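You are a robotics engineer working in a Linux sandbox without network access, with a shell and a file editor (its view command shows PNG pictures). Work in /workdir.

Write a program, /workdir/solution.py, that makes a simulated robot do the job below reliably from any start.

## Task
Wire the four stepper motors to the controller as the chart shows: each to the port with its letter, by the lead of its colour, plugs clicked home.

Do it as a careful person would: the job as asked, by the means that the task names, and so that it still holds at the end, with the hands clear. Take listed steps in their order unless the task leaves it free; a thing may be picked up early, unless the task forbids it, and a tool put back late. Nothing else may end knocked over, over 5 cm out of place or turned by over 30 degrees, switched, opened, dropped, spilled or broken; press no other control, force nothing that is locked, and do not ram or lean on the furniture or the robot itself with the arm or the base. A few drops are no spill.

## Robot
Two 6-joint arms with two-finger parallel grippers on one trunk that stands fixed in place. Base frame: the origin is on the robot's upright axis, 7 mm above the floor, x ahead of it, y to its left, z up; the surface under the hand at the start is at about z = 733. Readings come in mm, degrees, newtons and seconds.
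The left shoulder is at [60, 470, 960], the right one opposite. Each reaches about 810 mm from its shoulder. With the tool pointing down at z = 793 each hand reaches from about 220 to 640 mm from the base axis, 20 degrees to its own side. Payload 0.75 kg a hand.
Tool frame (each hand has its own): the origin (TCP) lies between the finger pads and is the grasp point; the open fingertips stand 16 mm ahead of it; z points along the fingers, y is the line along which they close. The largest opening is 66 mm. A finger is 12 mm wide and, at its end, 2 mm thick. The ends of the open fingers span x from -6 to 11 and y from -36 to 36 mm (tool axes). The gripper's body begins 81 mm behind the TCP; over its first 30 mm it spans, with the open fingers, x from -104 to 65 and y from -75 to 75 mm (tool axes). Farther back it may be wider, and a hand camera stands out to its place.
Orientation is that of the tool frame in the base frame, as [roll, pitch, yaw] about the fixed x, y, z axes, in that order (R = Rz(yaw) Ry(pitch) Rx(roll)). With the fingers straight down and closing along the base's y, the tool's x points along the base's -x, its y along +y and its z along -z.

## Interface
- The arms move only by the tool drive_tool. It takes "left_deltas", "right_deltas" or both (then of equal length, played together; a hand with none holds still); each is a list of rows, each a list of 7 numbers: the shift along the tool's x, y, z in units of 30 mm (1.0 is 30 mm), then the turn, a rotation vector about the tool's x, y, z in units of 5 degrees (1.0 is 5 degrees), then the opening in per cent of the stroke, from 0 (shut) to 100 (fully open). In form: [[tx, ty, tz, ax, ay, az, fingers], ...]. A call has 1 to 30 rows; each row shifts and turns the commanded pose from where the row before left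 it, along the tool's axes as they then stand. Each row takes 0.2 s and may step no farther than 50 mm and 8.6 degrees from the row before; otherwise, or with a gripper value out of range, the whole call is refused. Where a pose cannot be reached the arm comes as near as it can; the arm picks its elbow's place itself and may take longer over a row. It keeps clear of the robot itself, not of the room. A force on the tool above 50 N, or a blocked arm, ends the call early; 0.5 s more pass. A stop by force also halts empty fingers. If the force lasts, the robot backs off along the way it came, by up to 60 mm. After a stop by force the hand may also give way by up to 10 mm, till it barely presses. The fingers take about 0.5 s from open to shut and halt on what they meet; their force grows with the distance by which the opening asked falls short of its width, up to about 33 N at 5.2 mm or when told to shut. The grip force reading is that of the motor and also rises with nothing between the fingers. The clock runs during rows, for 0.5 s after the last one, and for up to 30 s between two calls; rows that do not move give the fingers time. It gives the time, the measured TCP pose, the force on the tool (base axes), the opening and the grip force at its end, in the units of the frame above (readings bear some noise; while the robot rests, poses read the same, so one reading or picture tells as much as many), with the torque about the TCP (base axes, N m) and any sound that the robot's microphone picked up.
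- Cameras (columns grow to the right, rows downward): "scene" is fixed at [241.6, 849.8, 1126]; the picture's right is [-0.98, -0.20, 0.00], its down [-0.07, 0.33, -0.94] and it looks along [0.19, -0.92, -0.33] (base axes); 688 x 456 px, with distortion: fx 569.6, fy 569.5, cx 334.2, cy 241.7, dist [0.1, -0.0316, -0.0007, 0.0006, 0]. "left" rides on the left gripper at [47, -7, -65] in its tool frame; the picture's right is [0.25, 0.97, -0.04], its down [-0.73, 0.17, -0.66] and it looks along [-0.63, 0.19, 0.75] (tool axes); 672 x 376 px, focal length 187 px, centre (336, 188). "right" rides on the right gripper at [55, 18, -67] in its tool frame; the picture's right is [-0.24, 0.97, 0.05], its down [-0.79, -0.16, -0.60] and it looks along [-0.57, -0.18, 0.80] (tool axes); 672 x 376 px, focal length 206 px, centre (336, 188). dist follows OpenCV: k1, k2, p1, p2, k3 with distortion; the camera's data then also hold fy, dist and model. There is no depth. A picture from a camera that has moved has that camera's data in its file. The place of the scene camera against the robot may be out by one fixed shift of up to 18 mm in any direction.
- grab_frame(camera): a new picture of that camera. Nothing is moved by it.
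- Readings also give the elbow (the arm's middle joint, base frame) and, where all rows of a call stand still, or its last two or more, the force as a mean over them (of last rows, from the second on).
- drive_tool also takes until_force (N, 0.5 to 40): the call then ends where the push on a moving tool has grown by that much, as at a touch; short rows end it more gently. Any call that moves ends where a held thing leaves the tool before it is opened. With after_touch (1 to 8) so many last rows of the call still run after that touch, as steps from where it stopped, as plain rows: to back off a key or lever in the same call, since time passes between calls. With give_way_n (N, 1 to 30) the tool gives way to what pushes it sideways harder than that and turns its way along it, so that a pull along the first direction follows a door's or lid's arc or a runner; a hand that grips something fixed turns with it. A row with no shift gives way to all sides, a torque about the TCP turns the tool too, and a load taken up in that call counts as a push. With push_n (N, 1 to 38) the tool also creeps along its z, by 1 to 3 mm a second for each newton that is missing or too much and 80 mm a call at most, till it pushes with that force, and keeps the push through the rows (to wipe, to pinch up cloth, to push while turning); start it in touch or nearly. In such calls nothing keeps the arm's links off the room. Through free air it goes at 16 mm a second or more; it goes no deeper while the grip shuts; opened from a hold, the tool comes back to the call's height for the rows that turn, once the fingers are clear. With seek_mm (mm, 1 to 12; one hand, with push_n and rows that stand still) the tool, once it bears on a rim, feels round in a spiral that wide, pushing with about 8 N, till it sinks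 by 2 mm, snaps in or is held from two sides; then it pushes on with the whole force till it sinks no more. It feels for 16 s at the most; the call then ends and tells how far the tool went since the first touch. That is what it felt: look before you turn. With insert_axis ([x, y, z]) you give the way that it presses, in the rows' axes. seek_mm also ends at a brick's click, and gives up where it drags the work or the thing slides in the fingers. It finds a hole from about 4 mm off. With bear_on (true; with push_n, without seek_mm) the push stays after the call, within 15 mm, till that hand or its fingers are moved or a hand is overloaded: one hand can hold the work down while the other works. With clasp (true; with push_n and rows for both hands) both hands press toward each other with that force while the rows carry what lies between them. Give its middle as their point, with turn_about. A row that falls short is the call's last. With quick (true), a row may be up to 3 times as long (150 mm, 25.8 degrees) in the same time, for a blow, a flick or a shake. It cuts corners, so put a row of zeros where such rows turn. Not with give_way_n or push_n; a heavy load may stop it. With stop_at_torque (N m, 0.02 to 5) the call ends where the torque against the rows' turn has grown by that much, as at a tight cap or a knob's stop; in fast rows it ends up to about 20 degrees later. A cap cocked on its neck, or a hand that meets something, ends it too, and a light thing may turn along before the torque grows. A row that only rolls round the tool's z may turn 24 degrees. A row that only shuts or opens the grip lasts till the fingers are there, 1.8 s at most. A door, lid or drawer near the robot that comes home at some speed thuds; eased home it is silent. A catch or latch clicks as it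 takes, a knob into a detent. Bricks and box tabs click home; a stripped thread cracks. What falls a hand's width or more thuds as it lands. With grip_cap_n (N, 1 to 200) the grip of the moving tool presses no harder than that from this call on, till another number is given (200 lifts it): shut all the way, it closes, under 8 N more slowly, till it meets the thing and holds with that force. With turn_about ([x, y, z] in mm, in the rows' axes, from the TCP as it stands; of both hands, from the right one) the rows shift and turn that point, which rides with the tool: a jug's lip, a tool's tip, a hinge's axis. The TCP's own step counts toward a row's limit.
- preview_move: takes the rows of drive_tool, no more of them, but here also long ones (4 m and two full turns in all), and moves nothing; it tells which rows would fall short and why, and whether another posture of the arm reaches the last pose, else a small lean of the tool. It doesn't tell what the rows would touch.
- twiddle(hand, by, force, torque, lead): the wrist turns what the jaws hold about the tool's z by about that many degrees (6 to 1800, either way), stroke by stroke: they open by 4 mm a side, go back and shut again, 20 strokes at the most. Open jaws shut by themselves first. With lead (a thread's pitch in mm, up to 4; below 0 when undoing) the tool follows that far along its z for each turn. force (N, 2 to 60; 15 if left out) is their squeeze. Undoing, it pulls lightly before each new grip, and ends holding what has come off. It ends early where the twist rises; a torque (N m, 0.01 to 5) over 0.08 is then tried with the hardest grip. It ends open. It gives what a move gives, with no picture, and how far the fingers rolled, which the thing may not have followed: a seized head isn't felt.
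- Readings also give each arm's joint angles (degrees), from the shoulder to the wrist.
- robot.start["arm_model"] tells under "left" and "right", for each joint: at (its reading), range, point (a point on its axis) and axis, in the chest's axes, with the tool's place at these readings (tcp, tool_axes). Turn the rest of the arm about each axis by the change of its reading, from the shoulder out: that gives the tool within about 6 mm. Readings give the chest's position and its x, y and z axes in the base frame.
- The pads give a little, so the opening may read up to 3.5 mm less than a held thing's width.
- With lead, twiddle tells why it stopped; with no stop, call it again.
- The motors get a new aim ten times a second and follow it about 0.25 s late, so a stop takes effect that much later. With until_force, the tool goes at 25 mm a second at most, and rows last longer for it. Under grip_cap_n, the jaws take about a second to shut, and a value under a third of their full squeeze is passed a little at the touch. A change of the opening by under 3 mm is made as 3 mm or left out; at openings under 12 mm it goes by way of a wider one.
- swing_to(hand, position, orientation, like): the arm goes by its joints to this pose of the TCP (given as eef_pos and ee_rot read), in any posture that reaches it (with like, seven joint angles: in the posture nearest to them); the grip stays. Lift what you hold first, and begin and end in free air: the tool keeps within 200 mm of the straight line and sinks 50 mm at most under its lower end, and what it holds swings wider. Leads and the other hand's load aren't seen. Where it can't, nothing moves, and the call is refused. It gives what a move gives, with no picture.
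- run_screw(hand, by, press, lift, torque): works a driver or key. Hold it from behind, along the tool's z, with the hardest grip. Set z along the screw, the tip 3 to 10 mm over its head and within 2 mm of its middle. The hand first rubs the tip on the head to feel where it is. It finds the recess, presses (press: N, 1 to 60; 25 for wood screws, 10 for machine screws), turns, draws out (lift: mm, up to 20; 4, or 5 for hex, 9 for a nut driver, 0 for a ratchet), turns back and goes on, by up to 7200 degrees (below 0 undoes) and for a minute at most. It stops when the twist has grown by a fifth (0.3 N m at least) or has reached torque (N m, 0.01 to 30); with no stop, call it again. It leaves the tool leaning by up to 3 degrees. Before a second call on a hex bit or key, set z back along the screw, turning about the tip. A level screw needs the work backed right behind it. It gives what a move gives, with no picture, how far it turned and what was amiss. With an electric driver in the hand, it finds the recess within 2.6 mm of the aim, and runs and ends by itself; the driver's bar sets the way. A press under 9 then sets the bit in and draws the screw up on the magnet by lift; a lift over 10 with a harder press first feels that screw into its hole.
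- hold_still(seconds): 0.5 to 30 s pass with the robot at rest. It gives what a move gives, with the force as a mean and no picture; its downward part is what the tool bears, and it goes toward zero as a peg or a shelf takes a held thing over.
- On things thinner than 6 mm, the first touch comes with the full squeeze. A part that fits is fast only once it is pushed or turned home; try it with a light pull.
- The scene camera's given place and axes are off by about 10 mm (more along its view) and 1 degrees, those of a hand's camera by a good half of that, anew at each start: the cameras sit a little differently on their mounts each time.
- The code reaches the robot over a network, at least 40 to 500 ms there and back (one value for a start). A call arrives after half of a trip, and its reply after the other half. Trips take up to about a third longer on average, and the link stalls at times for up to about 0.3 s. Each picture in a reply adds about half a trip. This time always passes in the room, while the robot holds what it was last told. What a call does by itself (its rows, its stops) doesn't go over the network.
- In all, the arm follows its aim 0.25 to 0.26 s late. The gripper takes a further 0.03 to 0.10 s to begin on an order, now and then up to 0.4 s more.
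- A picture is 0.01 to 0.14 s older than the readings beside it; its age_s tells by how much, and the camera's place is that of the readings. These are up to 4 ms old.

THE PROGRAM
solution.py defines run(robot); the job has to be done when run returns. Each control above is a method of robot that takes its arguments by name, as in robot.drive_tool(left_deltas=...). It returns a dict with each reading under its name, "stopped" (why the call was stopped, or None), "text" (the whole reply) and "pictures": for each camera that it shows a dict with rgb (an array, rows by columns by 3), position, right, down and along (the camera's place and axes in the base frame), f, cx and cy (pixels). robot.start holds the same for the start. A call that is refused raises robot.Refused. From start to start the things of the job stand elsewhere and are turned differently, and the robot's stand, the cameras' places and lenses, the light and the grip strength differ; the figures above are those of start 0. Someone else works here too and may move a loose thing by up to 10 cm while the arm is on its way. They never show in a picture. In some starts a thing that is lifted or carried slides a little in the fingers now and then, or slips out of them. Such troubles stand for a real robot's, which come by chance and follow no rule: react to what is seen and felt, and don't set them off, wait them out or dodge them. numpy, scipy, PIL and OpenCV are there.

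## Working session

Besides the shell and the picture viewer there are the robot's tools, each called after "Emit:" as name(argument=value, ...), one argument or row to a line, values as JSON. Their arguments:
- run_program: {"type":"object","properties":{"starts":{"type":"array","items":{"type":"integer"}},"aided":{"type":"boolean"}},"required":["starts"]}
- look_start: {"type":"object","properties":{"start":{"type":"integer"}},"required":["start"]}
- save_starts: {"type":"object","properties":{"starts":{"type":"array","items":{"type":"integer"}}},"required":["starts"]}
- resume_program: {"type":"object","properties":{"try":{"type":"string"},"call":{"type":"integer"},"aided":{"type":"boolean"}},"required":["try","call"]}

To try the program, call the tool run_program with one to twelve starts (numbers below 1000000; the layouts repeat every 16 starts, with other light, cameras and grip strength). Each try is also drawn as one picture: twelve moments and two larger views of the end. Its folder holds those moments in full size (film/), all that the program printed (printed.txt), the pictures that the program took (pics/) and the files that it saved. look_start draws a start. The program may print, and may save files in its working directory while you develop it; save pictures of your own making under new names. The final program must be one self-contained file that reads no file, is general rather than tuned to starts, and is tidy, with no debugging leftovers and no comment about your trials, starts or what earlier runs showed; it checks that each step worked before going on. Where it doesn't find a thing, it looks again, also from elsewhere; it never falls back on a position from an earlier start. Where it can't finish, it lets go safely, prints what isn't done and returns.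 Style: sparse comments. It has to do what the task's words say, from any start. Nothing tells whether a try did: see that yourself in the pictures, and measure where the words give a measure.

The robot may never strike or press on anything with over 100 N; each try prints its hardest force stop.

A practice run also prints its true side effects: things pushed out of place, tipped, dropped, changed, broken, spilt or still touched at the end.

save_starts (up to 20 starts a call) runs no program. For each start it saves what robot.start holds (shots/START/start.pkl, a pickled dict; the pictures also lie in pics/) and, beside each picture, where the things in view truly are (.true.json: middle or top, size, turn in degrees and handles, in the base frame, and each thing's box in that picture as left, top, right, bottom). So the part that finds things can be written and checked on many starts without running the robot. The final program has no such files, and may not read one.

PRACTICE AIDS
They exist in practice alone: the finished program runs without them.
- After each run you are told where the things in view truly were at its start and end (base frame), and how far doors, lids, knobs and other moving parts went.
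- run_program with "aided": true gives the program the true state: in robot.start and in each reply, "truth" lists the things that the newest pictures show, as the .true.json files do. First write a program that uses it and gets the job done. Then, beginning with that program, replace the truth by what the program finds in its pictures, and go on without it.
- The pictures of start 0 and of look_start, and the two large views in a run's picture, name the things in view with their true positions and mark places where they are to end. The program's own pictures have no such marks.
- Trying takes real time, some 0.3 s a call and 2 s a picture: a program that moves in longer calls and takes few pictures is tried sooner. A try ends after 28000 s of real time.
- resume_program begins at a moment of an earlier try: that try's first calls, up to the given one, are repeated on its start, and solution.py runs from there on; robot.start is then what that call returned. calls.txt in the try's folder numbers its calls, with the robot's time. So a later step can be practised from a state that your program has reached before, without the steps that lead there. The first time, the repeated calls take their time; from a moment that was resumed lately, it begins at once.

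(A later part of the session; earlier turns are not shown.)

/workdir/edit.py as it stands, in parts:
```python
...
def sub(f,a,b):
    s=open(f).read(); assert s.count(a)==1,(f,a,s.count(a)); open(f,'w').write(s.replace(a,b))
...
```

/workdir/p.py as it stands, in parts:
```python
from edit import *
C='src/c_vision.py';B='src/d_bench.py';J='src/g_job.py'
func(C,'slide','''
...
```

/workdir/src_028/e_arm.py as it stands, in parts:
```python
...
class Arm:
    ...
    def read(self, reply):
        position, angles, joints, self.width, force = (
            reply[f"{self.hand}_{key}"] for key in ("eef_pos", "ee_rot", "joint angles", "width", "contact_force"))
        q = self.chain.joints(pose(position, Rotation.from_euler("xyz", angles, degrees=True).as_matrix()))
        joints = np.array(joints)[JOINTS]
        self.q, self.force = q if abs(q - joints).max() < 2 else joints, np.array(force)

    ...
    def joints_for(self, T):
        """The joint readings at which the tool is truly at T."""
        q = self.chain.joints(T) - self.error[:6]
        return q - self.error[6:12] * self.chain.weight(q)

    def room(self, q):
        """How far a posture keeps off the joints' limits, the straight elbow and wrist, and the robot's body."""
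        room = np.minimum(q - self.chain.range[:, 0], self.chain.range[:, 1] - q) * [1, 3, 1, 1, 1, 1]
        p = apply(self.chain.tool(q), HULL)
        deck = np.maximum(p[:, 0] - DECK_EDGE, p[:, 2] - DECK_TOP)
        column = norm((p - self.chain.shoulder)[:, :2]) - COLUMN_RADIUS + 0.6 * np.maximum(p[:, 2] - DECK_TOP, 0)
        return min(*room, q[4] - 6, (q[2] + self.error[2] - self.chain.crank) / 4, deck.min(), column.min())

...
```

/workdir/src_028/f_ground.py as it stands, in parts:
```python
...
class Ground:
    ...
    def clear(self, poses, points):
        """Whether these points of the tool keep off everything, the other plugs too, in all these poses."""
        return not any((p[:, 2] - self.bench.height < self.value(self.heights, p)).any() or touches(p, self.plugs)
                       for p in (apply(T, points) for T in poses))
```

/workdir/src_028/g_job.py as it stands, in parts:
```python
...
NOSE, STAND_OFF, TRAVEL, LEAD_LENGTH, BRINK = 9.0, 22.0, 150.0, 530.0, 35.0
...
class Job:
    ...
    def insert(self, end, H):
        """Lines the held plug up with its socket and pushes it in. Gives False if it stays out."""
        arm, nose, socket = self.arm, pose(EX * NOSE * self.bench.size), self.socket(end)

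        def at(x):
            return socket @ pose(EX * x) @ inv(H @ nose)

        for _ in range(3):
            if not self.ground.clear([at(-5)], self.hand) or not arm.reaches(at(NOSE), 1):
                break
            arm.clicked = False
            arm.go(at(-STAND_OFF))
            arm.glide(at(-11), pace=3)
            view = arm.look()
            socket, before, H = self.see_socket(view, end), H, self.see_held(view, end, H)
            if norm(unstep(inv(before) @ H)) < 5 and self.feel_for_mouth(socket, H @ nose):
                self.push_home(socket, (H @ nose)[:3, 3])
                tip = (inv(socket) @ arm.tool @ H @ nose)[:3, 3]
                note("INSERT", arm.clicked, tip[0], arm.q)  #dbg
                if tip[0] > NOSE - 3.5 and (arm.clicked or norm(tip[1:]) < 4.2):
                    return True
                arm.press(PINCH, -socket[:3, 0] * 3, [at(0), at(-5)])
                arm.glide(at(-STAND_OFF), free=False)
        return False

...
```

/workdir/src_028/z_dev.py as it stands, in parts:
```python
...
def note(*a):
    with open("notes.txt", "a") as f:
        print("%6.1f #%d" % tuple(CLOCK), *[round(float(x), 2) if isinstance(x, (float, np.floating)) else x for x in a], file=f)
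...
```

Emit:
run_program(
  starts=[100,101,102,103,104,105,106,107,108,109],
)

```text
start 100: the program ran to its end; ended at 628 s after 420 calls; force stops 0; side effects: none; picture: runs/028_start100/film.png
truly, at the start (base frame, mm): green motor lead middle [300.0, 105.0, 750.0]; green motor plug middle [257.0, 343.0, 753.0], turned 3.0 degrees; green motor plug middle [372.0, -129.0, 753.0], turned -178.0 degrees; yellow motor lead middle [311.0, 4.0, 749.0]; yellow motor plug middle [329.0, 244.0, 753.0], turned -27.0 degrees; yellow motor plug middle [256.0, -229.0, 753.0], turned 154.0 degrees; blue motor lead middle [353.0, 90.0, 749.0]; blue motor plug middle [371.0, 323.0, 753.0], turned 9.0 degrees; blue motor plug middle [400.0, -151.0, 753.0], turned -167.0 degrees; red motor lead middle [456.0, 0.0, 749.0]; red motor plug middle [432.0, 233.0, 753.0], turned 35.0 degrees; red motor plug middle [483.0, -223.0, 753.0], turned -143.0 degrees; dropper bottle middle [355.0, 408.0, 795.0], turned -97.0 degrees; dusting brush middle [286.0, 478.0, 796.0], turned -96.0 degrees; cleaning caddy middle [521.0, 491.0, 765.0], turned -83.0 degrees; grease pot middle [276.0, 556.0, 776.0], turned -67.0 degrees
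truly, at the end (base frame, mm): green motor lead middle [407.0, 94.0, 758.0]; green motor plug middle [531.0, 168.0, 775.0], turned -90.0 degrees; green motor plug middle [532.0, 7.0, 776.0], turned -89.0 degrees; yellow motor lead middle [459.0, 10.0, 768.0]; yellow motor plug middle [530.0, 210.0, 775.0], turned -89.0 degrees; yellow motor plug middle [535.0, -188.0, 776.0], turned -90.0 degrees; blue motor lead middle [425.0, 19.0, 757.0]; blue motor plug middle [531.0, 124.0, 775.0], turned -87.0 degrees; blue motor plug middle [534.0, -123.0, 776.0], turned -91.0 degrees; red motor lead middle [431.0, 99.0, 757.0]; red motor plug middle [530.0, 254.0, 775.0], turned -89.0 degrees; red motor plug middle [533.0, -58.0, 776.0], turned -91.0 degrees; dusting brush middle [286.0, 478.0, 796.0], turned -96.0 degrees; dropper bottle middle [355.0, 408.0, 795.0], turned -97.0 degrees; cleaning caddy middle [521.0, 491.0, 765.0], turned -83.0 degrees
All eight plugs are home.

start 101: the program ran to its end; ended at 671 s after 455 calls; force stops 0; side effects: none; picture: runs/028_start101/film.png
truly, at the start (base frame, mm): green motor lead middle [331.0, 24.0, 746.0]; green motor plug middle [367.0, 246.0, 750.0], turned -55.0 degrees; green motor plug middle [331.0, -217.0, 750.0], turned 171.0 degrees; yellow motor lead middle [401.0, -47.0, 746.0]; yellow motor plug middle [337.0, 181.0, 750.0], turned 24.0 degrees; yellow motor plug middle [368.0, -280.0, 750.0], turned 169.0 degrees; blue motor lead middle [445.0, 53.0, 746.0]; blue motor plug middle [414.0, 290.0, 750.0], turned -7.0 degrees; blue motor plug middle [506.0, -185.0, 750.0], turned -177.0 degrees; red motor lead middle [530.0, -55.0, 746.0]; red motor plug middle [510.0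, 175.0, 750.0], turned -20.0 degrees; red motor plug middle [560.0, -295.0, 750.0], turned 167.0 degrees; dropper bottle middle [283.0, 330.0, 793.0], turned -92.0 degrees; dusting brush middle [315.0, 380.0, 794.0], turned -98.0 degrees; grease pot middle [293.0, 456.0, 773.0], turned -83.0 degrees; bed glue stick middle [370.0, 519.0, 788.0], turned -130.0 degrees
truly, at the end (base frame, mm): green motor lead middle [416.0, 24.0, 756.0]; green motor plug middle [542.0, 100.0, 772.0], turned -89.0 degrees; green motor plug middle [545.0, -61.0, 773.0], turned -90.0 degrees; yellow motor lead middle [468.0, -61.0, 759.0]; yellow motor plug middle [541.0, 143.0, 772.0], turned -88.0 degrees; yellow motor plug middle [548.0, -255.0, 772.0], turned -92.0 degrees; blue motor lead middle [443.0, -44.0, 754.0]; blue motor plug middle [543.0, 57.0, 772.0], turned -90.0 degrees; blue motor plug middle [547.0, -191.0, 773.0], turned -89.0 degrees; red motor lead middle [445.0, 29.0, 753.0]; red motor plug middle [540.0, 187.0, 772.0], turned -88.0 degrees; red motor plug middle [546.0, -126.0, 773.0], turned -90.0 degrees; dusting brush middle [315.0, 380.0, 794.0], turned -98.0 degrees; dropper bottle middle [283.0, 330.0, 793.0], turned -92.0 degrees; cleaning caddy middle [514.0, 442.0, 762.0], turned -125.0 degrees
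All eight plugs are home.

start 102: the program ran to its end; ended at 794 s after 452 calls; force stops 0; side effects: none; picture: runs/028_start102/film.png
truly, at the start (base frame, mm): green motor lead middle [313.0, -11.0, 738.0]; green motor plug middle [334.0, 232.0, 742.0], turned -19.0 degrees; green motor plug middle [300.0, -257.0, 742.0], turned 176.0 degrees; yellow motor lead middle [429.0, -22.0, 738.0]; yellow motor plug middle [429.0, 212.0, 742.0], turned -31.0 degrees; yellow motor plug middle [470.0, -264.0, 742.0], turned -174.0 degrees; blue motor lead middle [494.0, -94.0, 738.0]; blue motor plug middle [544.0, 148.0, 742.0], turned -11.0 degrees; blue motor plug middle [424.0, -322.0, 742.0], turned 125.0 degrees; red motor lead middle [437.0, -78.0, 739.0]; red motor plug middle [482.0, 160.0, 742.0], turned 10.0 degrees; red motor plug middle [398.0, -322.0, 742.0], turned 157.0 degrees; dropper bottle middle [359.0, 268.0, 789.0], turned -68.0 degrees; dusting brush middle [325.0, 379.0, 790.0], turned -121.0 degrees
truly, at the end (base frame, mm): green motor lead middle [404.0, 8.0, 748.0]; green motor plug middle [534.0, 62.0, 763.0], turned -95.0 degrees; green motor plug middle [520.0, -99.0, 765.0], turned -95.0 degrees; yellow motor lead middle [448.0, -89.0, 751.0]; yellow motor plug middle [538.0, 104.0, 763.0], turned -94.0 degrees; yellow motor plug middle [503.0, -292.0, 765.0], turned -96.0 degrees; blue motor lead middle [406.0, -96.0, 744.0]; blue motor plug middle [530.0, 19.0, 763.0], turned -93.0 degrees; blue motor plug middle [508.0, -229.0, 764.0], turned -93.0 degrees; red motor lead middle [430.0, 6.0, 745.0]; red motor plug middle [541.0, 146.0, 763.0], turned -93.0 degrees; red motor plug middle [514.0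, -163.0, 765.0], turned -97.0 degrees; dusting brush middle [325.0, 379.0, 790.0], turned -121.0 degrees; grease pot middle [321.0, 469.0, 768.0], turned -59.0 degrees; dropper bottle middle [359.0, 268.0, 789.0], turned -68.0 degrees; cleaning caddy middle [540.0, 374.0, 756.0], turned -104.0 degrees
blue lead to E of the controller: its plug is out of the hand's reach
All eight plugs are home.

start 103: the program ran to its end; ended at 643 s after 418 calls; force stops 0; side effects: none; picture: runs/028_start103/film.png
truly, at the start (base frame, mm): green motor lead middle [298.0, -10.0, 749.0]; green motor plug middle [309.0, 235.0, 753.0], turned 4.0 degrees; green motor plug middle [296.0, -257.0, 753.0], turned -177.0 degrees; yellow motor lead middle [384.0, -41.0, 749.0]; yellow motor plug middle [335.0, 185.0, 753.0], turned 0.0 degrees; yellow motor plug middle [361.0, -261.0, 753.0], turned 155.0 degrees; blue motor lead middle [498.0, 43.0, 749.0]; blue motor plug middle [505.0, 291.0, 753.0], turned -1.0 degrees; blue motor plug middle [492.0, -205.0, 753.0], turned 179.0 degrees; red motor lead middle [496.0, -65.0, 750.0]; red motor plug middle [456.0, 181.0, 753.0], turned 11.0 degrees; red motor plug middle [560.0, -305.0, 753.0], turned -167.0 degrees; dropper bottle middle [283.0, 324.0, 798.0], turned -43.0 degrees; dusting brush middle [346.0, 356.0, 799.0], turned -126.0 degrees; grease pot middle [277.0, 465.0, 778.0], turned -55.0 degrees
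truly, at the end (base frame, mm): green motor lead middle [420.0, 33.0, 759.0]; green motor plug middle [542.0, 104.0, 775.0], turned -87.0 degrees; green motor plug middle [547.0, -57.0, 776.0], turned -86.0 degrees; yellow motor lead middle [474.0, -56.0, 764.0]; yellow motor plug middle [541.0, 146.0, 775.0], turned -85.0 degrees; yellow motor plug middle [554.0, -251.0, 776.0], turned -90.0 degrees; blue motor lead middle [466.0, -11.0, 758.0]; blue motor plug middle [543.0, 63.0, 775.0], turned -92.0 degrees; blue motor plug middle [551.0, -185.0, 776.0], turned -92.0 degrees; red motor lead middle [471.0, -7.0, 758.0]; red motor plug middle [539.0, 189.0, 775.0], turned -84.0 degrees; red motor plug middle [549.0, -121.0, 776.0], turned -88.0 degrees; dusting brush middle [346.0, 356.0, 799.0], turned -126.0 degrees; dropper bottle middle [283.0, 324.0, 798.0], turned -43.0 degrees; grease pot middle [277.0, 465.0, 778.0], turned -55.0 degrees; bed glue stick middle [271.0, 524.0, 793.0], turned -41.0 degrees
All eight plugs are home.

start 104: the program ran to its end; ended at 702 s after 466 calls; force stops 0; side effects: none; picture: runs/028_start104/film.png
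truly, at the start (base frame, mm): green motor lead middle [306.0, 91.0, 733.0]; green motor plug middle [269.0, 330.0, 737.0], turned 21.0 degrees; green motor plug middle [259.0, -141.0, 737.0], turned 178.0 degrees; yellow motor lead middle [409.0, 91.0, 733.0]; yellow motor plug middle [384.0, 313.0, 737.0], turned 50.0 degrees; yellow motor plug middle [331.0, -124.0, 737.0], turned 130.0 degrees; blue motor lead middle [494.0, 136.0, 733.0]; blue motor plug middle [441.0, 370.0, 737.0], turned 28.0 degrees; blue motor plug middle [487.0, -99.0, 737.0], turned -159.0 degrees; red motor lead middle [379.0, 72.0, 734.0]; red motor plug middle [347.0, 308.0, 737.0], turned -12.0 degrees; red motor plug middle [409.0, -167.0, 737.0], turned 157.0 degrees; dropper bottle middle [333.0, 404.0, 779.0], turned -137.0 degrees; dusting brush middle [347.0, 489.0, 780.0], turned -51.0 degrees
truly, at the end (base frame, mm): green motor lead middle [408.0, 126.0, 743.0]; green motor plug middle [533.0, 181.0, 759.0], turned -93.0 degrees; green motor plug middle [530.0, 19.0, 759.0], turned -91.0 degrees; yellow motor lead middle [458.0, 31.0, 745.0]; yellow motor plug middle [534.0, 222.0, 759.0], turned -88.0 degrees; yellow motor plug middle [526.0, -175.0, 760.0], turned -93.0 degrees; blue motor lead middle [440.0, 55.0, 742.0]; blue motor plug middle [532.0, 138.0, 759.0], turned -93.0 degrees; blue motor plug middle [528.0, -111.0, 760.0], turned -91.0 degrees; red motor lead middle [443.0, 119.0, 743.0]; red motor plug middle [534.0, 267.0, 759.0], turned -94.0 degrees; red motor plug middle [528.0, -46.0, 760.0], turned -89.0 degrees; dropper bottle middle [333.0, 404.0, 779.0], turned -137.0 degrees; dusting brush middle [347.0, 489.0, 780.0], turned -51.0 degrees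; grease pot middle [349.0, 543.0, 760.0], turned -127.0 degrees; bed glue stick middle [301.0, 587.0, 774.0], turned -73.0 degrees
All eight plugs are home.

start 105: the program ran to its end; ended at 686 s after 468 calls; force stops 0; side effects: none; picture: runs/028_start105/film.png
truly, at the start (base frame, mm): green motor lead middle [328.0, -5.0, 750.0]; green motor plug middle [335.0, 237.0, 754.0], turned -6.0 degrees; green motor plug middle [247.0, -219.0, 754.0], turned 137.0 degrees; yellow motor lead middle [436.0, 28.0, 750.0]; yellow motor plug middle [455.0, 262.0, 754.0], turned -37.0 degrees; yellow motor plug middle [413.0, -208.0, 754.0], turned 146.0 degrees; blue motor lead middle [386.0, -51.0, 751.0]; blue motor plug middle [462.0, 186.0, 754.0], turned -8.0 degrees; blue motor plug middle [362.0, -293.0, 754.0], turned -168.0 degrees; red motor lead middle [522.0, -6.0, 750.0]; red motor plug middle [501.0, 239.0, 754.0], turned 4.0 degrees; red motor plug middle [477.0, -238.0, 754.0], turned 131.0 degrees; dropper bottle middle [341.0, 291.0, 803.0], turned -101.0 degrees; dusting brush middle [312.0, 397.0, 805.0], turned -94.0 degrees
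truly, at the end (base frame, mm): green motor lead middle [403.0, 22.0, 760.0]; green motor plug middle [536.0, 87.0, 777.0], turned -94.0 degrees; green motor plug middle [523.0, -73.0, 777.0], turned -94.0 degrees; yellow motor lead middle [453.0, -60.0, 760.0]; yellow motor plug middle [539.0, 131.0, 777.0], turned -93.0 degrees; yellow motor plug middle [509.0, -267.0, 777.0], turned -95.0 degrees; blue motor lead middle [444.0, -52.0, 759.0]; blue motor plug middle [532.0, 43.0, 778.0], turned -95.0 degrees; blue motor plug middle [514.0, -203.0, 777.0], turned -94.0 degrees; red motor lead middle [441.0, 3.0, 760.0]; red motor plug middle [541.0, 174.0, 776.0], turned -91.0 degrees; red motor plug middle [518.0, -138.0, 777.0], turned -94.0 degrees; dusting brush middle [312.0, 397.0, 805.0], turned -94.0 degrees; dropper bottle middle [341.0, 291.0, 803.0], turned -101.0 degrees; grease pot middle [339.0, 521.0, 781.0], turned -103.0 degrees; cleaning caddy middle [544.0, 421.0, 769.0], turned -100.0 degrees
All eight plugs are home.

start 106: the program ran to its end; ended at 657 s after 433 calls; force stops 0; side effects: none; picture: runs/028_start106/film.png
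truly, at the start (base frame, mm): green motor lead middle [292.0, 146.0, 740.0]; green motor plug middle [269.0, 388.0, 745.0], turned -3.0 degrees; green motor plug middle [281.0, -87.0, 745.0], turned 153.0 degrees; yellow motor lead middle [334.0, 40.0, 740.0]; yellow motor plug middle [322.0, 289.0, 745.0], turned 1.0 degrees; yellow motor plug middle [346.0, -209.0, 745.0], turned -177.0 degrees; blue motor lead middle [376.0, 87.0, 741.0]; blue motor plug middle [346.0, 330.0, 745.0], turned 0.0 degrees; blue motor plug middle [435.0, -153.0, 745.0], turned -156.0 degrees; red motor lead middle [431.0, 92.0, 742.0]; red motor plug middle [418.0, 335.0, 745.0], turned 19.0 degrees; red motor plug middle [381.0, -148.0, 745.0], turned 163.0 degrees; dropper bottle middle [255.0, 446.0, 794.0], turned -59.0 degrees; dusting brush middle [298.0, 492.0, 795.0], turned -66.0 degrees; grease pot middle [254.0, 577.0, 772.0], turned -117.0 degrees
truly, at the end (base frame, mm): green motor lead middle [388.0, 150.0, 752.0]; green motor plug middle [512.0, 221.0, 767.0], turned -88.0 degrees; green motor plug middle [517.0, 61.0, 768.0], turned -87.0 degrees; yellow motor lead middle [441.0, 60.0, 757.0]; yellow motor plug middle [510.0, 265.0, 767.0], turned -85.0 degrees; yellow motor plug middle [523.0, -133.0, 768.0], turned -92.0 degrees; blue motor lead middle [413.0, 73.0, 749.0]; blue motor plug middle [513.0, 178.0, 767.0], turned -90.0 degrees; blue motor plug middle [522.0, -69.0, 768.0], turned -88.0 degrees; red motor lead middle [414.0, 143.0, 749.0]; red motor plug middle [509.0, 310.0, 767.0], turned -88.0 degrees; red motor plug middle [519.0, -4.0, 768.0], turned -88.0 degrees; dropper bottle middle [255.0, 446.0, 794.0], turned -59.0 degrees; dusting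 brush middle [298.0, 492.0, 795.0], turned -66.0 degrees; grease pot middle [254.0, 577.0, 772.0], turned -117.0 degrees; bed glue stick middle [282.0, 683.0, 788.0], turned -90.0 degrees
blue lead to E of the motors: its plug has moved
All eight plugs are home.

start 107: the program ran to its end; ended at 1905 s after 1085 calls; force stops 0; side effects: none; picture: runs/028_start107/film.png
truly, at the start (base frame, mm): green motor lead middle [363.0, 137.0, 745.0]; green motor plug middle [309.0, 373.0, 750.0], turned 1.0 degrees; green motor plug middle [423.0, -99.0, 750.0], turned -172.0 degrees; yellow motor lead middle [362.0, 47.0, 746.0]; yellow motor plug middle [346.0, 292.0, 750.0], turned 1.0 degrees; yellow motor plug middle [423.0, -195.0, 750.0], turned -165.0 degrees; blue motor lead middle [496.0, 42.0, 745.0]; blue motor plug middle [421.0, 247.0, 750.0], turned 68.0 degrees; blue motor plug middle [523.0, -167.0, 750.0], turned -113.0 degrees; red motor lead middle [541.0, 82.0, 745.0]; red motor plug middle [437.0, 286.0, 750.0], turned 51.0 degrees; red motor plug middle [557.0, -152.0, 750.0], turned 177.0 degrees; dropper bottle middle [317.0, 460.0, 794.0], turned -84.0 degrees; dusting brush middle [251.0, 533.0, 795.0], turned -60.0 degrees
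truly, at the end (base frame, mm): green motor lead middle [432.0, 160.0, 755.0]; green motor plug middle [543.0, 242.0, 772.0], turned -87.0 degrees; green motor plug middle [562.0, 81.0, 773.0], turned -81.0 degrees; yellow motor lead middle [381.0, 144.0, 751.0]; yellow motor plug middle [538.0, 285.0, 772.0], turned -83.0 degrees; yellow motor plug middle [419.0, -28.0, 750.0], turned -75.0 degrees; blue motor lead middle [517.0, 93.0, 753.0]; blue motor plug middle [547.0, 197.0, 772.0], turned -86.0 degrees; blue motor plug middle [576.0, -48.0, 772.0], turned -82.0 degrees; red motor lead middle [447.0, 163.0, 752.0]; red motor plug middle [532.0, 328.0, 772.0], turned -80.0 degrees; red motor plug middle [569.0, 17.0, 772.0], turned -85.0 degrees; dropper bottle middle [317.0, 460.0, 794.0], turned -84.0 degrees; dusting brush middle [251.0, 533.0, 795.0], turned -60.0 degrees; grease pot middle [257.0, 591.0, 774.0], turned -43.0 degrees; cleaning caddy middle [436.0, 599.0, 762.0], turned -92.0 degrees
Not done: yellow lead to Y of the motors

start 108: the program ran to its end; ended at 567 s after 410 calls; force stops 0; side effects: none; picture: runs/028_start108/film.png
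truly, at the start (base frame, mm): green motor lead middle [322.0, -21.0, 739.0]; green motor plug middle [300.0, 221.0, 742.0], turned 7.0 degrees; green motor plug middle [297.0, -252.0, 742.0], turned 149.0 degrees; yellow motor lead middle [339.0, -11.0, 738.0]; yellow motor plug middle [357.0, 224.0, 742.0], turned -15.0 degrees; yellow motor plug middle [324.0, -248.0, 742.0], turned 167.0 degrees; blue motor lead middle [367.0, -18.0, 739.0]; blue motor plug middle [383.0, 193.0, 742.0], turned -34.0 degrees; blue motor plug middle [416.0, -254.0, 742.0], turned 174.0 degrees; red motor lead middle [449.0, -40.0, 738.0]; red motor plug middle [506.0, 163.0, 742.0], turned -61.0 degrees; red motor plug middle [501.0, -279.0, 742.0], turned -165.0 degrees; dropper bottle middle [338.0, 343.0, 791.0], turned -45.0 degrees; dusting brush middle [315.0, 423.0, 792.0], turned -94.0 degrees; cleaning caddy middle [535.0, 408.0, 757.0], turned -93.0 degrees; grease pot middle [329.0, 528.0, 769.0], turned -128.0 degrees
truly, at the end (base frame, mm): green motor lead middle [401.0, 62.0, 748.0]; green motor plug middle [533.0, 114.0, 765.0], turned -96.0 degrees; green motor plug middle [516.0, -45.0, 765.0], turned -96.0 degrees; yellow motor lead middle [442.0, -35.0, 750.0]; yellow motor plug middle [537.0, 157.0, 764.0], turned -92.0 degrees; yellow motor plug middle [496.0, -239.0, 765.0], turned -96.0 degrees; blue motor lead middle [406.0, -30.0, 747.0]; blue motor plug middle [529.0, 70.0, 765.0], turned -96.0 degrees; blue motor plug middle [502.0, -174.0, 765.0], turned -97.0 degrees; red motor lead middle [427.0, 57.0, 745.0]; red motor plug middle [543.0, 203.0, 765.0], turned -96.0 degrees; red motor plug middle [510.0, -110.0, 765.0], turned -96.0 degrees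; dropper bottle middle [338.0, 343.0, 791.0], turned -45.0 degrees; cleaning caddy middle [535.0, 408.0, 757.0], turned -93.0 degrees
All eight plugs are home.

start 109: the program ran to its end; ended at 715 s after 425 calls; force stops 0; side effects: none; picture: runs/028_start109/film.png
truly, at the start (base frame, mm): green motor lead middle [296.0, -75.0, 744.0]; green motor plug middle [311.0, 164.0, 749.0], turned -20.0 degrees; green motor plug middle [247.0, -304.0, 749.0], turned 162.0 degrees; yellow motor lead middle [347.0, 10.0, 744.0]; yellow motor plug middle [369.0, 258.0, 749.0], turned -5.0 degrees; yellow motor plug middle [326.0, -237.0, 749.0], turned 175.0 degrees; blue motor lead middle [444.0, -24.0, 744.0]; blue motor plug middle [479.0, 202.0, 749.0], turned -33.0 degrees; blue motor plug middle [351.0, -234.0, 749.0], turned 148.0 degrees; red motor lead middle [495.0, -2.0, 746.0]; red motor plug middle [521.0, 224.0, 749.0], turned 9.0 degrees; red motor plug middle [414.0, -212.0, 749.0], turned 177.0 degrees; dropper bottle middle [361.0, 326.0, 794.0], turned -75.0 degrees; dusting brush middle [311.0, 376.0, 795.0], turned -74.0 degrees; grease pot middle [332.0, 475.0, 774.0], turned -85.0 degrees; bed glue stick middle [343.0, 567.0, 789.0], turned -126.0 degrees
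truly, at the end (base frame, mm): green motor lead middle [409.0, 40.0, 755.0]; green motor plug middle [542.0, 99.0, 771.0], turned -95.0 degrees; green motor plug middle [526.0, -62.0, 772.0], turned -94.0 degrees; yellow motor lead middle [454.0, -50.0, 761.0]; yellow motor plug middle [546.0, 141.0, 770.0], turned -94.0 degrees; yellow motor plug middle [507.0, -255.0, 772.0], turned -97.0 degrees; blue motor lead middle [416.0, -62.0, 753.0]; blue motor plug middle [538.0, 57.0, 770.0], turned -96.0 degrees; blue motor plug middle [513.0, -191.0, 771.0], turned -94.0 degrees; red motor lead middle [436.0, 41.0, 752.0]; red motor plug middle [550.0, 184.0, 770.0], turned -95.0 degrees; red motor plug middle [520.0, -126.0, 771.0], turned -97.0 degrees; dusting brush middle [311.0, 376.0, 795.0], turned -74.0 degrees; dropper bottle middle [361.0, 326.0, 794.0], turned -75.0 degrees
All eight plugs are home.
```

View /workdir/runs/028_start107/film.png

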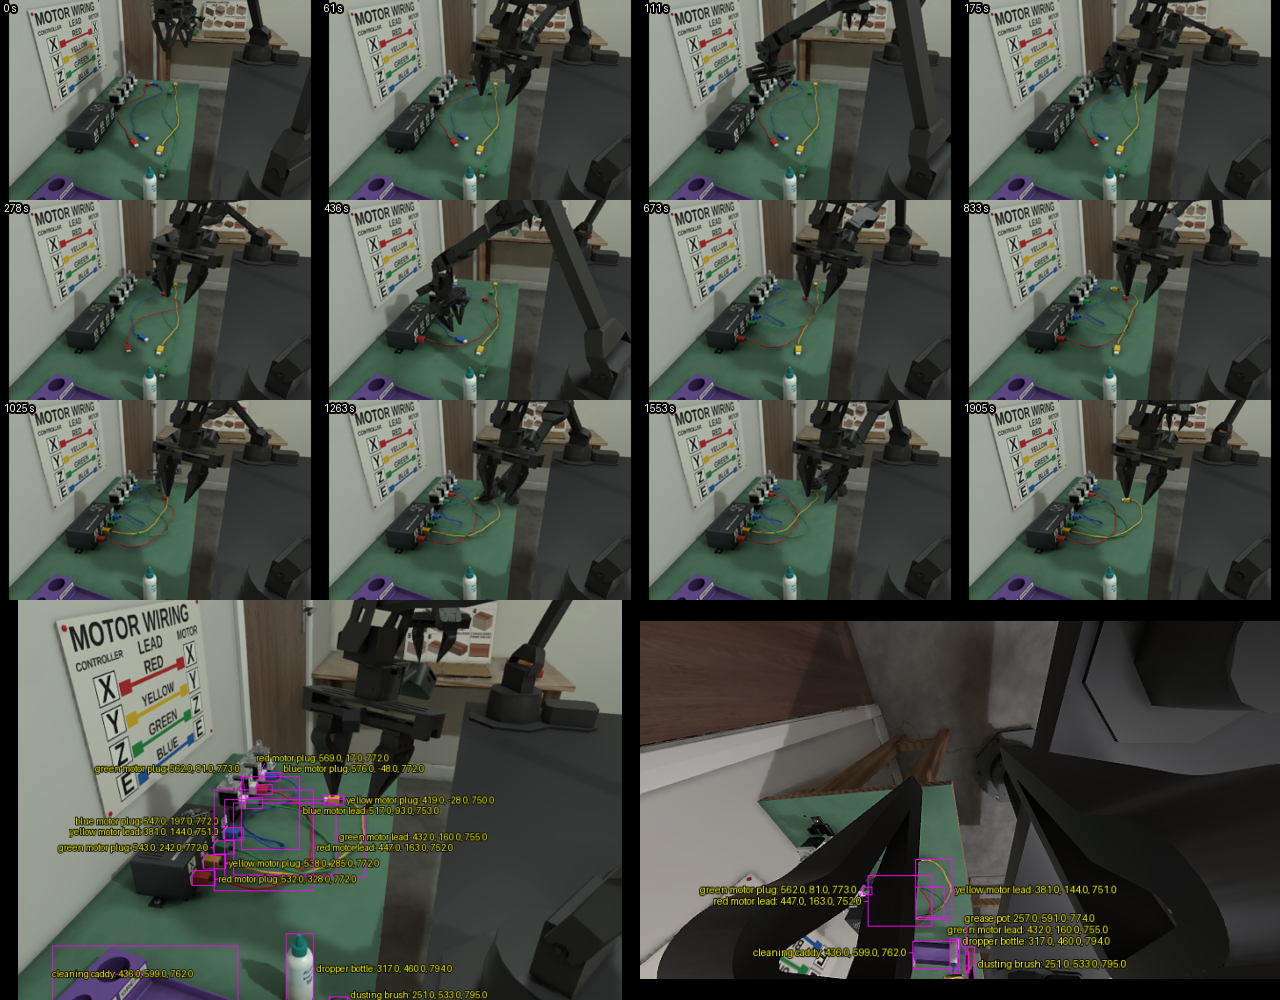

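```bash
cd /workdir; ls runs/028_start107 runs/028_start107/pics | head -20; ls runs/028_start107/pics | wc -l; sed -n '1,5p;560,640p' runs/028_start107/calls.txt | cut -c1-200; cat mkres.py
```

```text
runs/028_start107:
calls.txt
film
film.png
pics
printed.txt
solution.py

runs/028_start107/pics:
000_left.json
000_left.png
000_right.json
000_right.png
000_scene.json
000_scene.png
005_right.json
005_right.png
008_right.json
008_right.png
012_right.json
398
1 4.0 s drive_tool
2 8.2 s drive_tool
3 11.9 s drive_tool
4 12.7 s grab_frame
5 16.9 s drive_tool
560 1041.3 s drive_tool
561 1043.3 s drive_tool
562 1045.0 s drive_tool
563 1051.2 s drive_tool
564 1051.9 s grab_frame
565 1054.6 s drive_tool
566 1056.3 s drive_tool
567 1057.1 s grab_frame
568 1059.2 s drive_tool
569 1060.0 s grab_frame
570 1061.8 s drive_tool
571 1063.1 s drive_tool
572 1064.5 s drive_tool
573 1065.8 s drive_tool
574 1067.5 s drive_tool
575 1068.3 s grab_frame
576 1070.0 s drive_tool
577 1072.5 s drive_tool
578 1073.9 s drive_tool
579 1075.8 s drive_tool
580 1076.5 s grab_frame
581 1078.2 s drive_tool
582 1079.3 s drive_tool
583 1080.4 s drive_tool
584 1081.6 s drive_tool
585 1082.7 s drive_tool
586 1083.8 s drive_tool
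587 1085.4 s drive_tool
588 1088.5 s drive_tool
589 1090.2 s drive_tool
590 1093.0 s drive_tool
591 1095.1 s drive_tool
592 1096.9 s drive_tool
593 1098.9 s drive_tool
594 1100.4 s drive_tool
595 1101.2 s grab_frame
596 1103.3 s drive_tool
597 1106.5 s drive_tool
598 1107.2 s grab_frame
599 1111.2 s drive_tool
600 1112.9 s drive_tool
601 1113.7 s grab_frame
602 1115.8 s drive_tool
603 1116.5 s grab_frame
604 1118.3 s drive_tool
605 1119.7 s drive_tool
606 1121.0 s drive_tool
607 1122.3 s drive_tool
608 1124.1 s drive_tool
609 1125.6 s drive_tool
610 1127.9 s drive_tool
611 1129.1 s drive_tool
612 1130.8 s drive_tool
613 1132.2 s drive_tool
614 1133.9 s drive_tool
615 1135.8 s drive_tool
616 1137.6 s drive_tool
617 1138.9 s drive_tool
618 1139.7 s grab_frame
619 1142.2 s drive_tool
620 1143.9 s drive_tool
621 1144.7 s grab_frame
622 1146.6 s drive_tool
623 1147.3 s grab_frame
624 1149.1 s drive_tool
625 1150.4 s drive_tool
626 1151.5 s drive_tool
627 1152.7 s drive_tool
628 1153.8 s drive_tool
629 1155.5 s drive_tool
630 1156.3 s grab_frame
631 1158.1 s drive_tool
632 1160.9 s drive_tool
633 1162.7 s drive_tool
634 1164.4 s drive_tool
635 1166.2 s drive_tool
636 1167.7 s drive_tool
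637 1169.5 s drive_tool
638 1171.4 s drive_tool
639 1173.1 s drive_tool
640 1175.1 s drive_tool
from off import *
import zlib,base64
run,n=sys.argv[1],int(sys.argv[2])
j,b,V=offline_job(run); notes=open(run+'/notes.txt').read(); ne=int(re.search(r'#(\d+) edges',notes)[1])
g=Ground(b,[v for v in V if v.n<=ne and v.cam[2,2]<-.3])
if len(sys.argv)>3: b.log=pickle.load(open(sys.argv[3]+'/log.pkl','rb'))
M=[m for m in b.log['moves'] if m['n']<=n]
arms={h:[{k:m[k] for k in ('aim','lag','width')} for m in M if m['hand']==h][-1] for h in HANDS}
class T: truth=M[-1]['truth']
pl={c:sorted(truth_plugs(T,c),key=lambda P:-P[1,3]) for c in COLOURS}
blob=base64.b85encode(zlib.compress(pickle.dumps((b.x,g.heights,np.int16(g.inland),arms,pl))))
open('res.py','w').write('''
import zlib,base64
def _survey(self):
    x,heights,inland,arms,pl=pickle.loads(zlib.decompress(base64.b85decode(%r)))
    self.bench.x=x; self.bench.seen={*self.arms,*ROWS}
    g=self.ground=Ground.__new__(Ground); g.bench,g.plugs,g.heights,g.inland=self.bench,[],heights,np.float32(inland); g.grid=level_grid(g.xs,g.ys,self.bench.height+3)
    for a in self.arms:
        a.aim,a.lag,a.opening=(arms[a.hand][k] for k in ('aim','lag','width')); a.command=a.chain.joints(a.aim)
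    self.arm=self.arms[%d]
    for c,l in zip(COLOURS,'XYZE'):
        e=[End(c,r,l,o.index(l)) for r,o in zip(ROWS,('XYZE','ZXEY'))]; e[0].other,e[1].other=e[::-1]; self.ends+=e; self.depths[c]=0
        for x,P in zip(e,pl[c]):
            x.place=level(np.r_[P[:2,3],self.bench.height+7],heading(P)) if P[2,3]>self.bench.height else None
            if apart(P,self.socket(x))<14: x.row.taken.add(x.k); x.clicked=True; x.place=self.socket(x)
Job.survey=_survey
'''%(blob,HANDS.index(M[-1]['hand'])))
```

```bash
cd /workdir && ls runs/028_start107/pics/*.png | sed 's/.*\///; s/.png//' | sort -n | tr '\n' ' '; cat > pm.py <<'E'
import sys,glob,cv2,numpy as np
run=sys.argv[1]; a,b=map(int,sys.argv[2].split('-')); s=float(sys.argv[3]) if len(sys.argv)>3 else .6; cols=int(1650/(672*s))
fs=sorted(glob.glob(f'runs/{run}/pics/*.png'),key=lambda f:int(f.split('/')[-1].split('_')[0]))
ims=[]
for f in fs:
    n=int(f.split('/')[-1].split('_')[0])
    if a<=n<=b:
        im=cv2.resize(cv2.imread(f),None,fx=s,fy=s,interpolation=cv2.INTER_AREA); cv2.putText(im,f.split('/')[-1][:-4],(4,16),0,.5,(255,255,255),1); ims.append(im)
while len(ims)%cols: ims.append(ims[0]*0)
cv2.imwrite('v/m.jpg',np.vstack([np.hstack(ims[i:i+cols]) for i in range(0,len(ims),cols)]),[1,85])
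E
python3 pm.py 028_start107 615-720
```

```text
000_left 000_right 000_scene 005_right 008_right 012_right 017_right 019_right 022_right 025_right 027_right 030_right 034_right 036_right 039_right 042_right 046_left 048_left 053_left 058_left 061_left 064_left 066_left 068_left 071_left 074_left 076_left 078_left 081_left 085_right 089_right 106_right 110_right 127_right 131_right 133_right 152_right 155_right 158_right 176_left 180_left 182_left 189_left 195_left 210_left 215_right 218_right 220_right 227_right 233_right 248_right 252_left 256_left 258_left 276_left 279_left 281_left 298_left 302_left 304_left 311_left 316_left 332_left 336_left 339_left 341_left 349_left 354_left 370_left 375_right 378_right 380_right 396_right 399_right 401_right 418_left 421_left 423_left 432_left 440_left 445_left 460_left 465_right 468_right 470_right 476_right 487_right 491_right 493_right 500_right 511_right 514_right 516_right 526_right 537_right 540_right 542_right 549_right 562_left 565_left 567_left 574_left 580_left 595_left 599_right 603_right 606_right 620_right 623_right 625_right 631_right 636_right 652_right 655_right 658_right 660_right 676_right 679_right 681_right 688_right 699_right 702_right 704_right 711_right 723_right 726_right 728_right 735_right 746_right 749_right 751_right 759_right 770_right 773_right 775_right 782_right 793_right 796_right 798_right 806_right 817_right 820_right 822_right 829_right 840_right 843_right 846_right 853_right 864_right 867_right 869_right 876_right 887_right 890_right 893_right 901_right 912_right 915_right 917_right 924_right 935_right 938_right 940_right 948_right 959_right 962_right 964_right 971_right 982_right 985_right 987_right 994_right 1007_left 1011_right 1013_right 1019_right 1030_right 1033_right 1035_right 1042_right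 1054_right 1057_right 1059_right 1066_right 1077_right 1080_right 1082_right 1089_right 1101_right 1104_right 1106_right 1113_right 1125_right 1129_right 1134_left 1138_left 1142_left 1146_left 1150_left 
```

View /workdir/v/m.jpg

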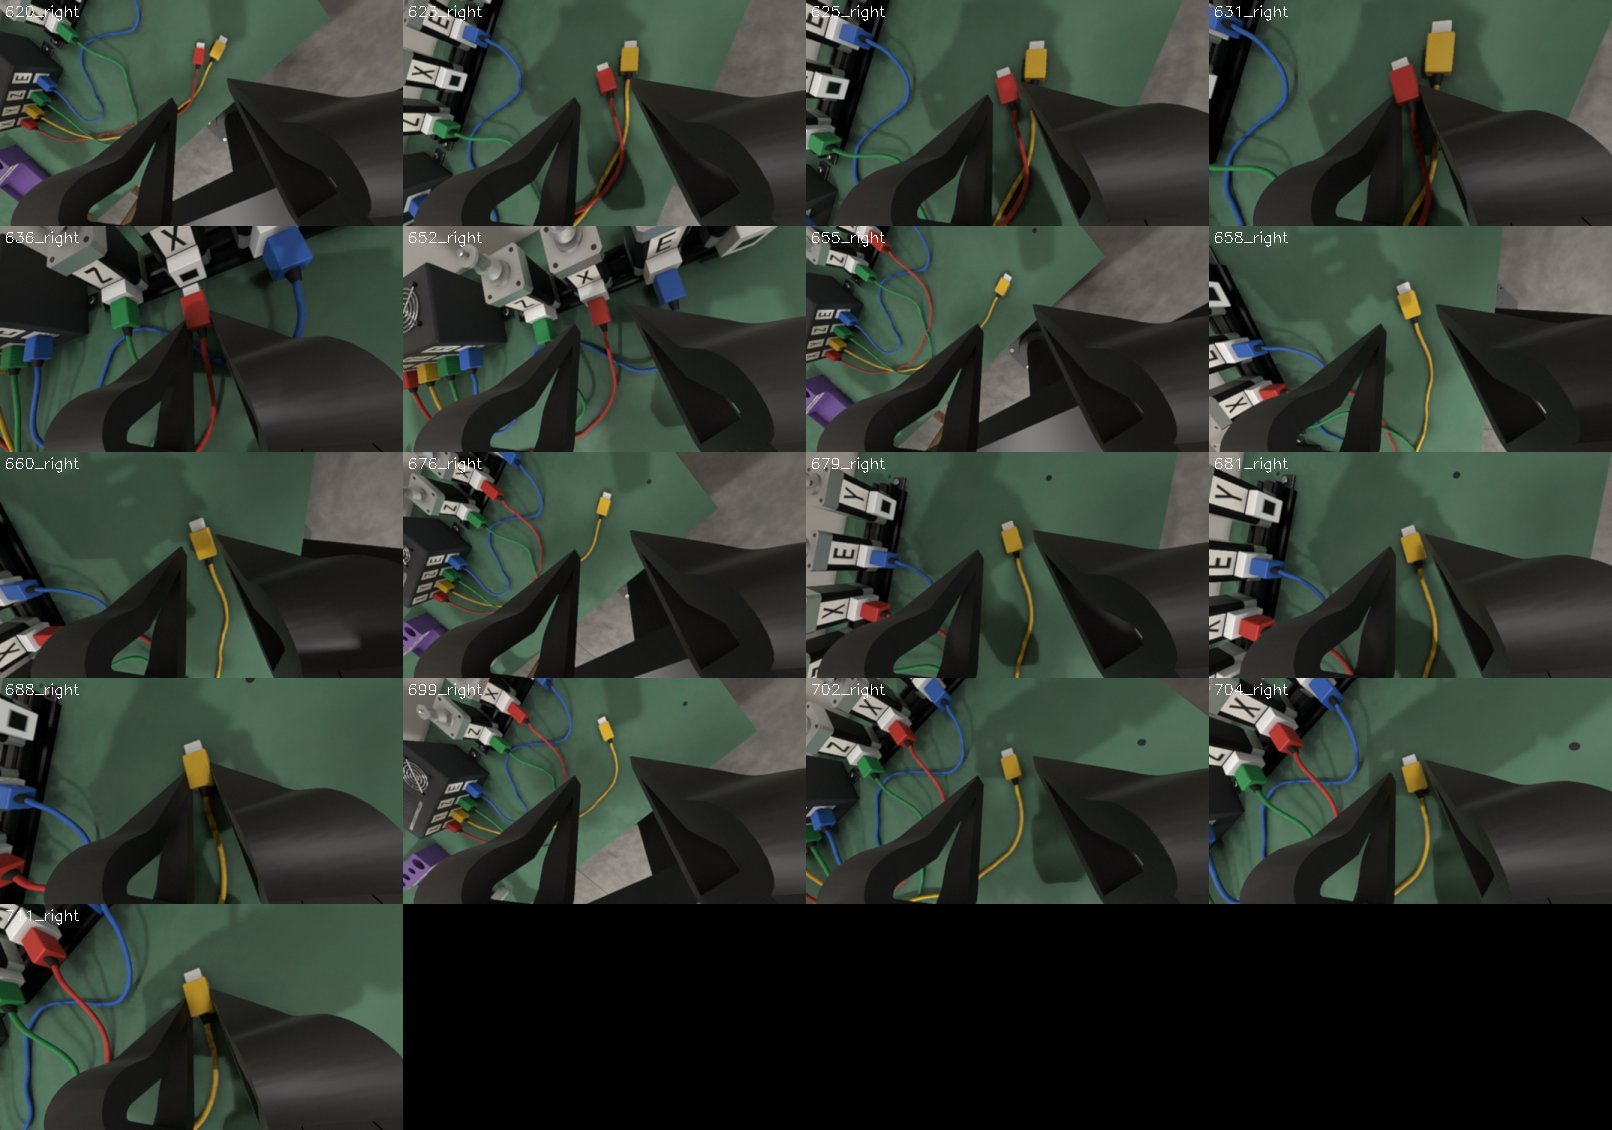

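```bash
cd /workdir && python3 - <<'E'
from edit import *
g='src/g_job.py'
s=open(g).read()
if 'CHECK' not in s:
    sub(g,"""        for _ in range(3):
            if not self.ground.clear([at(-5)]""","""        for _ in range(3):
            note("CHECK", self.ground.clear([at(-5)], self.hand), arm.room(arm.joints_for(at(NOSE))), arm.joints_for(at(NOSE)), np.degrees(np.arccos(-H[2, 2])), H[:3, 3])  #dbg
            if not self.ground.clear([at(-5)]""")
E
python3 build.py; grep -h "WORK yellow lead to Y of the motors" runs/0*_start{11,27,43}/notes.txt; cat src/b_chain.py
```

```text
1866 lines
 489.1 #255 WORK yellow lead to Y of the motors [ 420.06 -205.64  748.35] -74.52 PLUG right 40
 672.6 #418 WORK yellow lead to Y of the motors [ 417.79 -202.63  749.13] -72.26 PLUG right 40
 811.5 #375 WORK yellow lead to Y of the motors [ 415.6  -189.1   747.27] -58.63 PLUG right 40

# ---------------------------------------------------------------- kinematics

JOINTS = [0, 1, 3, 4, 5, 6]


class Chain:
    """Waist, shoulder, elbow and a spherical wrist, with the lengths of the robot's arm model."""

    def __init__(self, model, chest):
        at = np.array(model["at"])[JOINTS]
        points = np.array(model["point"])[JOINTS] + chest
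        self.range = np.array(model["range"])[JOINTS]
        self.sense = np.sign(model["axis"][0][2])
        self.shoulder = points[1]
        upper = points[2] - points[1]
        self.upper, self.fore = norm(upper), norm(points[4] - points[2])
        self.hand = norm(np.add(model["tcp"], chest) - points[4])
        self.crank = np.degrees(np.arctan2(upper @ turn(EZ * self.sense * at[0])[:, 0], upper[2])) - at[1]

    def frames(self, q):
        """Tool pose, and a point on and the direction of each joint's axis."""
        s = self.sense
        waist = turn(EZ * s * q[0])
        elbow = self.shoulder + waist @ turn(EY * (q[1] + self.crank))[:, 2] * self.upper
        fore = waist @ turn(EY * (q[1] + q[2])) @ turn(EZ * s * q[3])
        wrist = elbow + fore[:, 2] * self.fore
        R = fore @ turn(EY * q[4]) @ turn(EZ * s * q[5])
        points = np.array([self.shoulder, self.shoulder, elbow, wrist, wrist, wrist])
        axes = np.array([s * EZ, waist[:, 1], waist[:, 1], s * fore[:, 2], fore[:, 1], s * R[:, 2]])
        return pose(wrist + R[:, 2] * self.hand, R), points, axes

    def tool(self, q):
        return self.frames(q)[0]

    def joints(self, T):
        """Joint angles for a tool pose, elbow up; where the arm is too short, it points that way."""
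        w, a, b = T[:3, 3] - T[:3, 2] * self.hand - self.shoulder, self.upper, self.fore
        d = np.clip(norm(w), abs(a - b) + 1, 0.9992 * (a + b))
        waist = np.degrees(np.arctan2(w[1], w[0]))
        slope = np.degrees(np.arccos(w[2] / norm(w)))
        upper = slope - np.degrees(np.arccos((a * a + d * d - b * b) / (2 * a * d))) - self.crank
        fore = slope + np.degrees(np.arccos((b * b + d * d - a * a) / (2 * b * d)))
        R = (turn(EZ * waist) @ turn(EY * fore)).T @ T[:3, :3]
        roll, bend, spin = np.degrees([np.arctan2(R[1, 2], R[0, 2]), np.arccos(np.clip(R[2, 2], -1, 1)),
                                       np.arctan2(R[2, 1], -R[2, 0])])
        return np.array([self.sense * waist, upper, fore - upper, self.sense * roll, bend, self.sense * spin])

    def lever(self, q, point):
        """Matrix from force (N) and moment (N m) at a point to the joints' torques."""
        _, points, axes = self.frames(q)
        return np.c_[np.cross(axes, point - points) / 1000, axes]

    def weight(self, q):
        """Rough torque of the arm's own weight on each joint."""
        T, points, axes = self.frames(q)
        masses = [(0.8, 0.3 * points[1] + 0.7 * points[2], 2), (0.8, 0.45 * points[2] + 0.55 * points[3], 3),
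                  (0.85, apply(T, [-12, 0, -95]), 6)]
        return sum(9.81e-3 * kg * np.cross(p - points, axes)[:, 2] * (np.arange(6) < n) for kg, p, n in masses)
```

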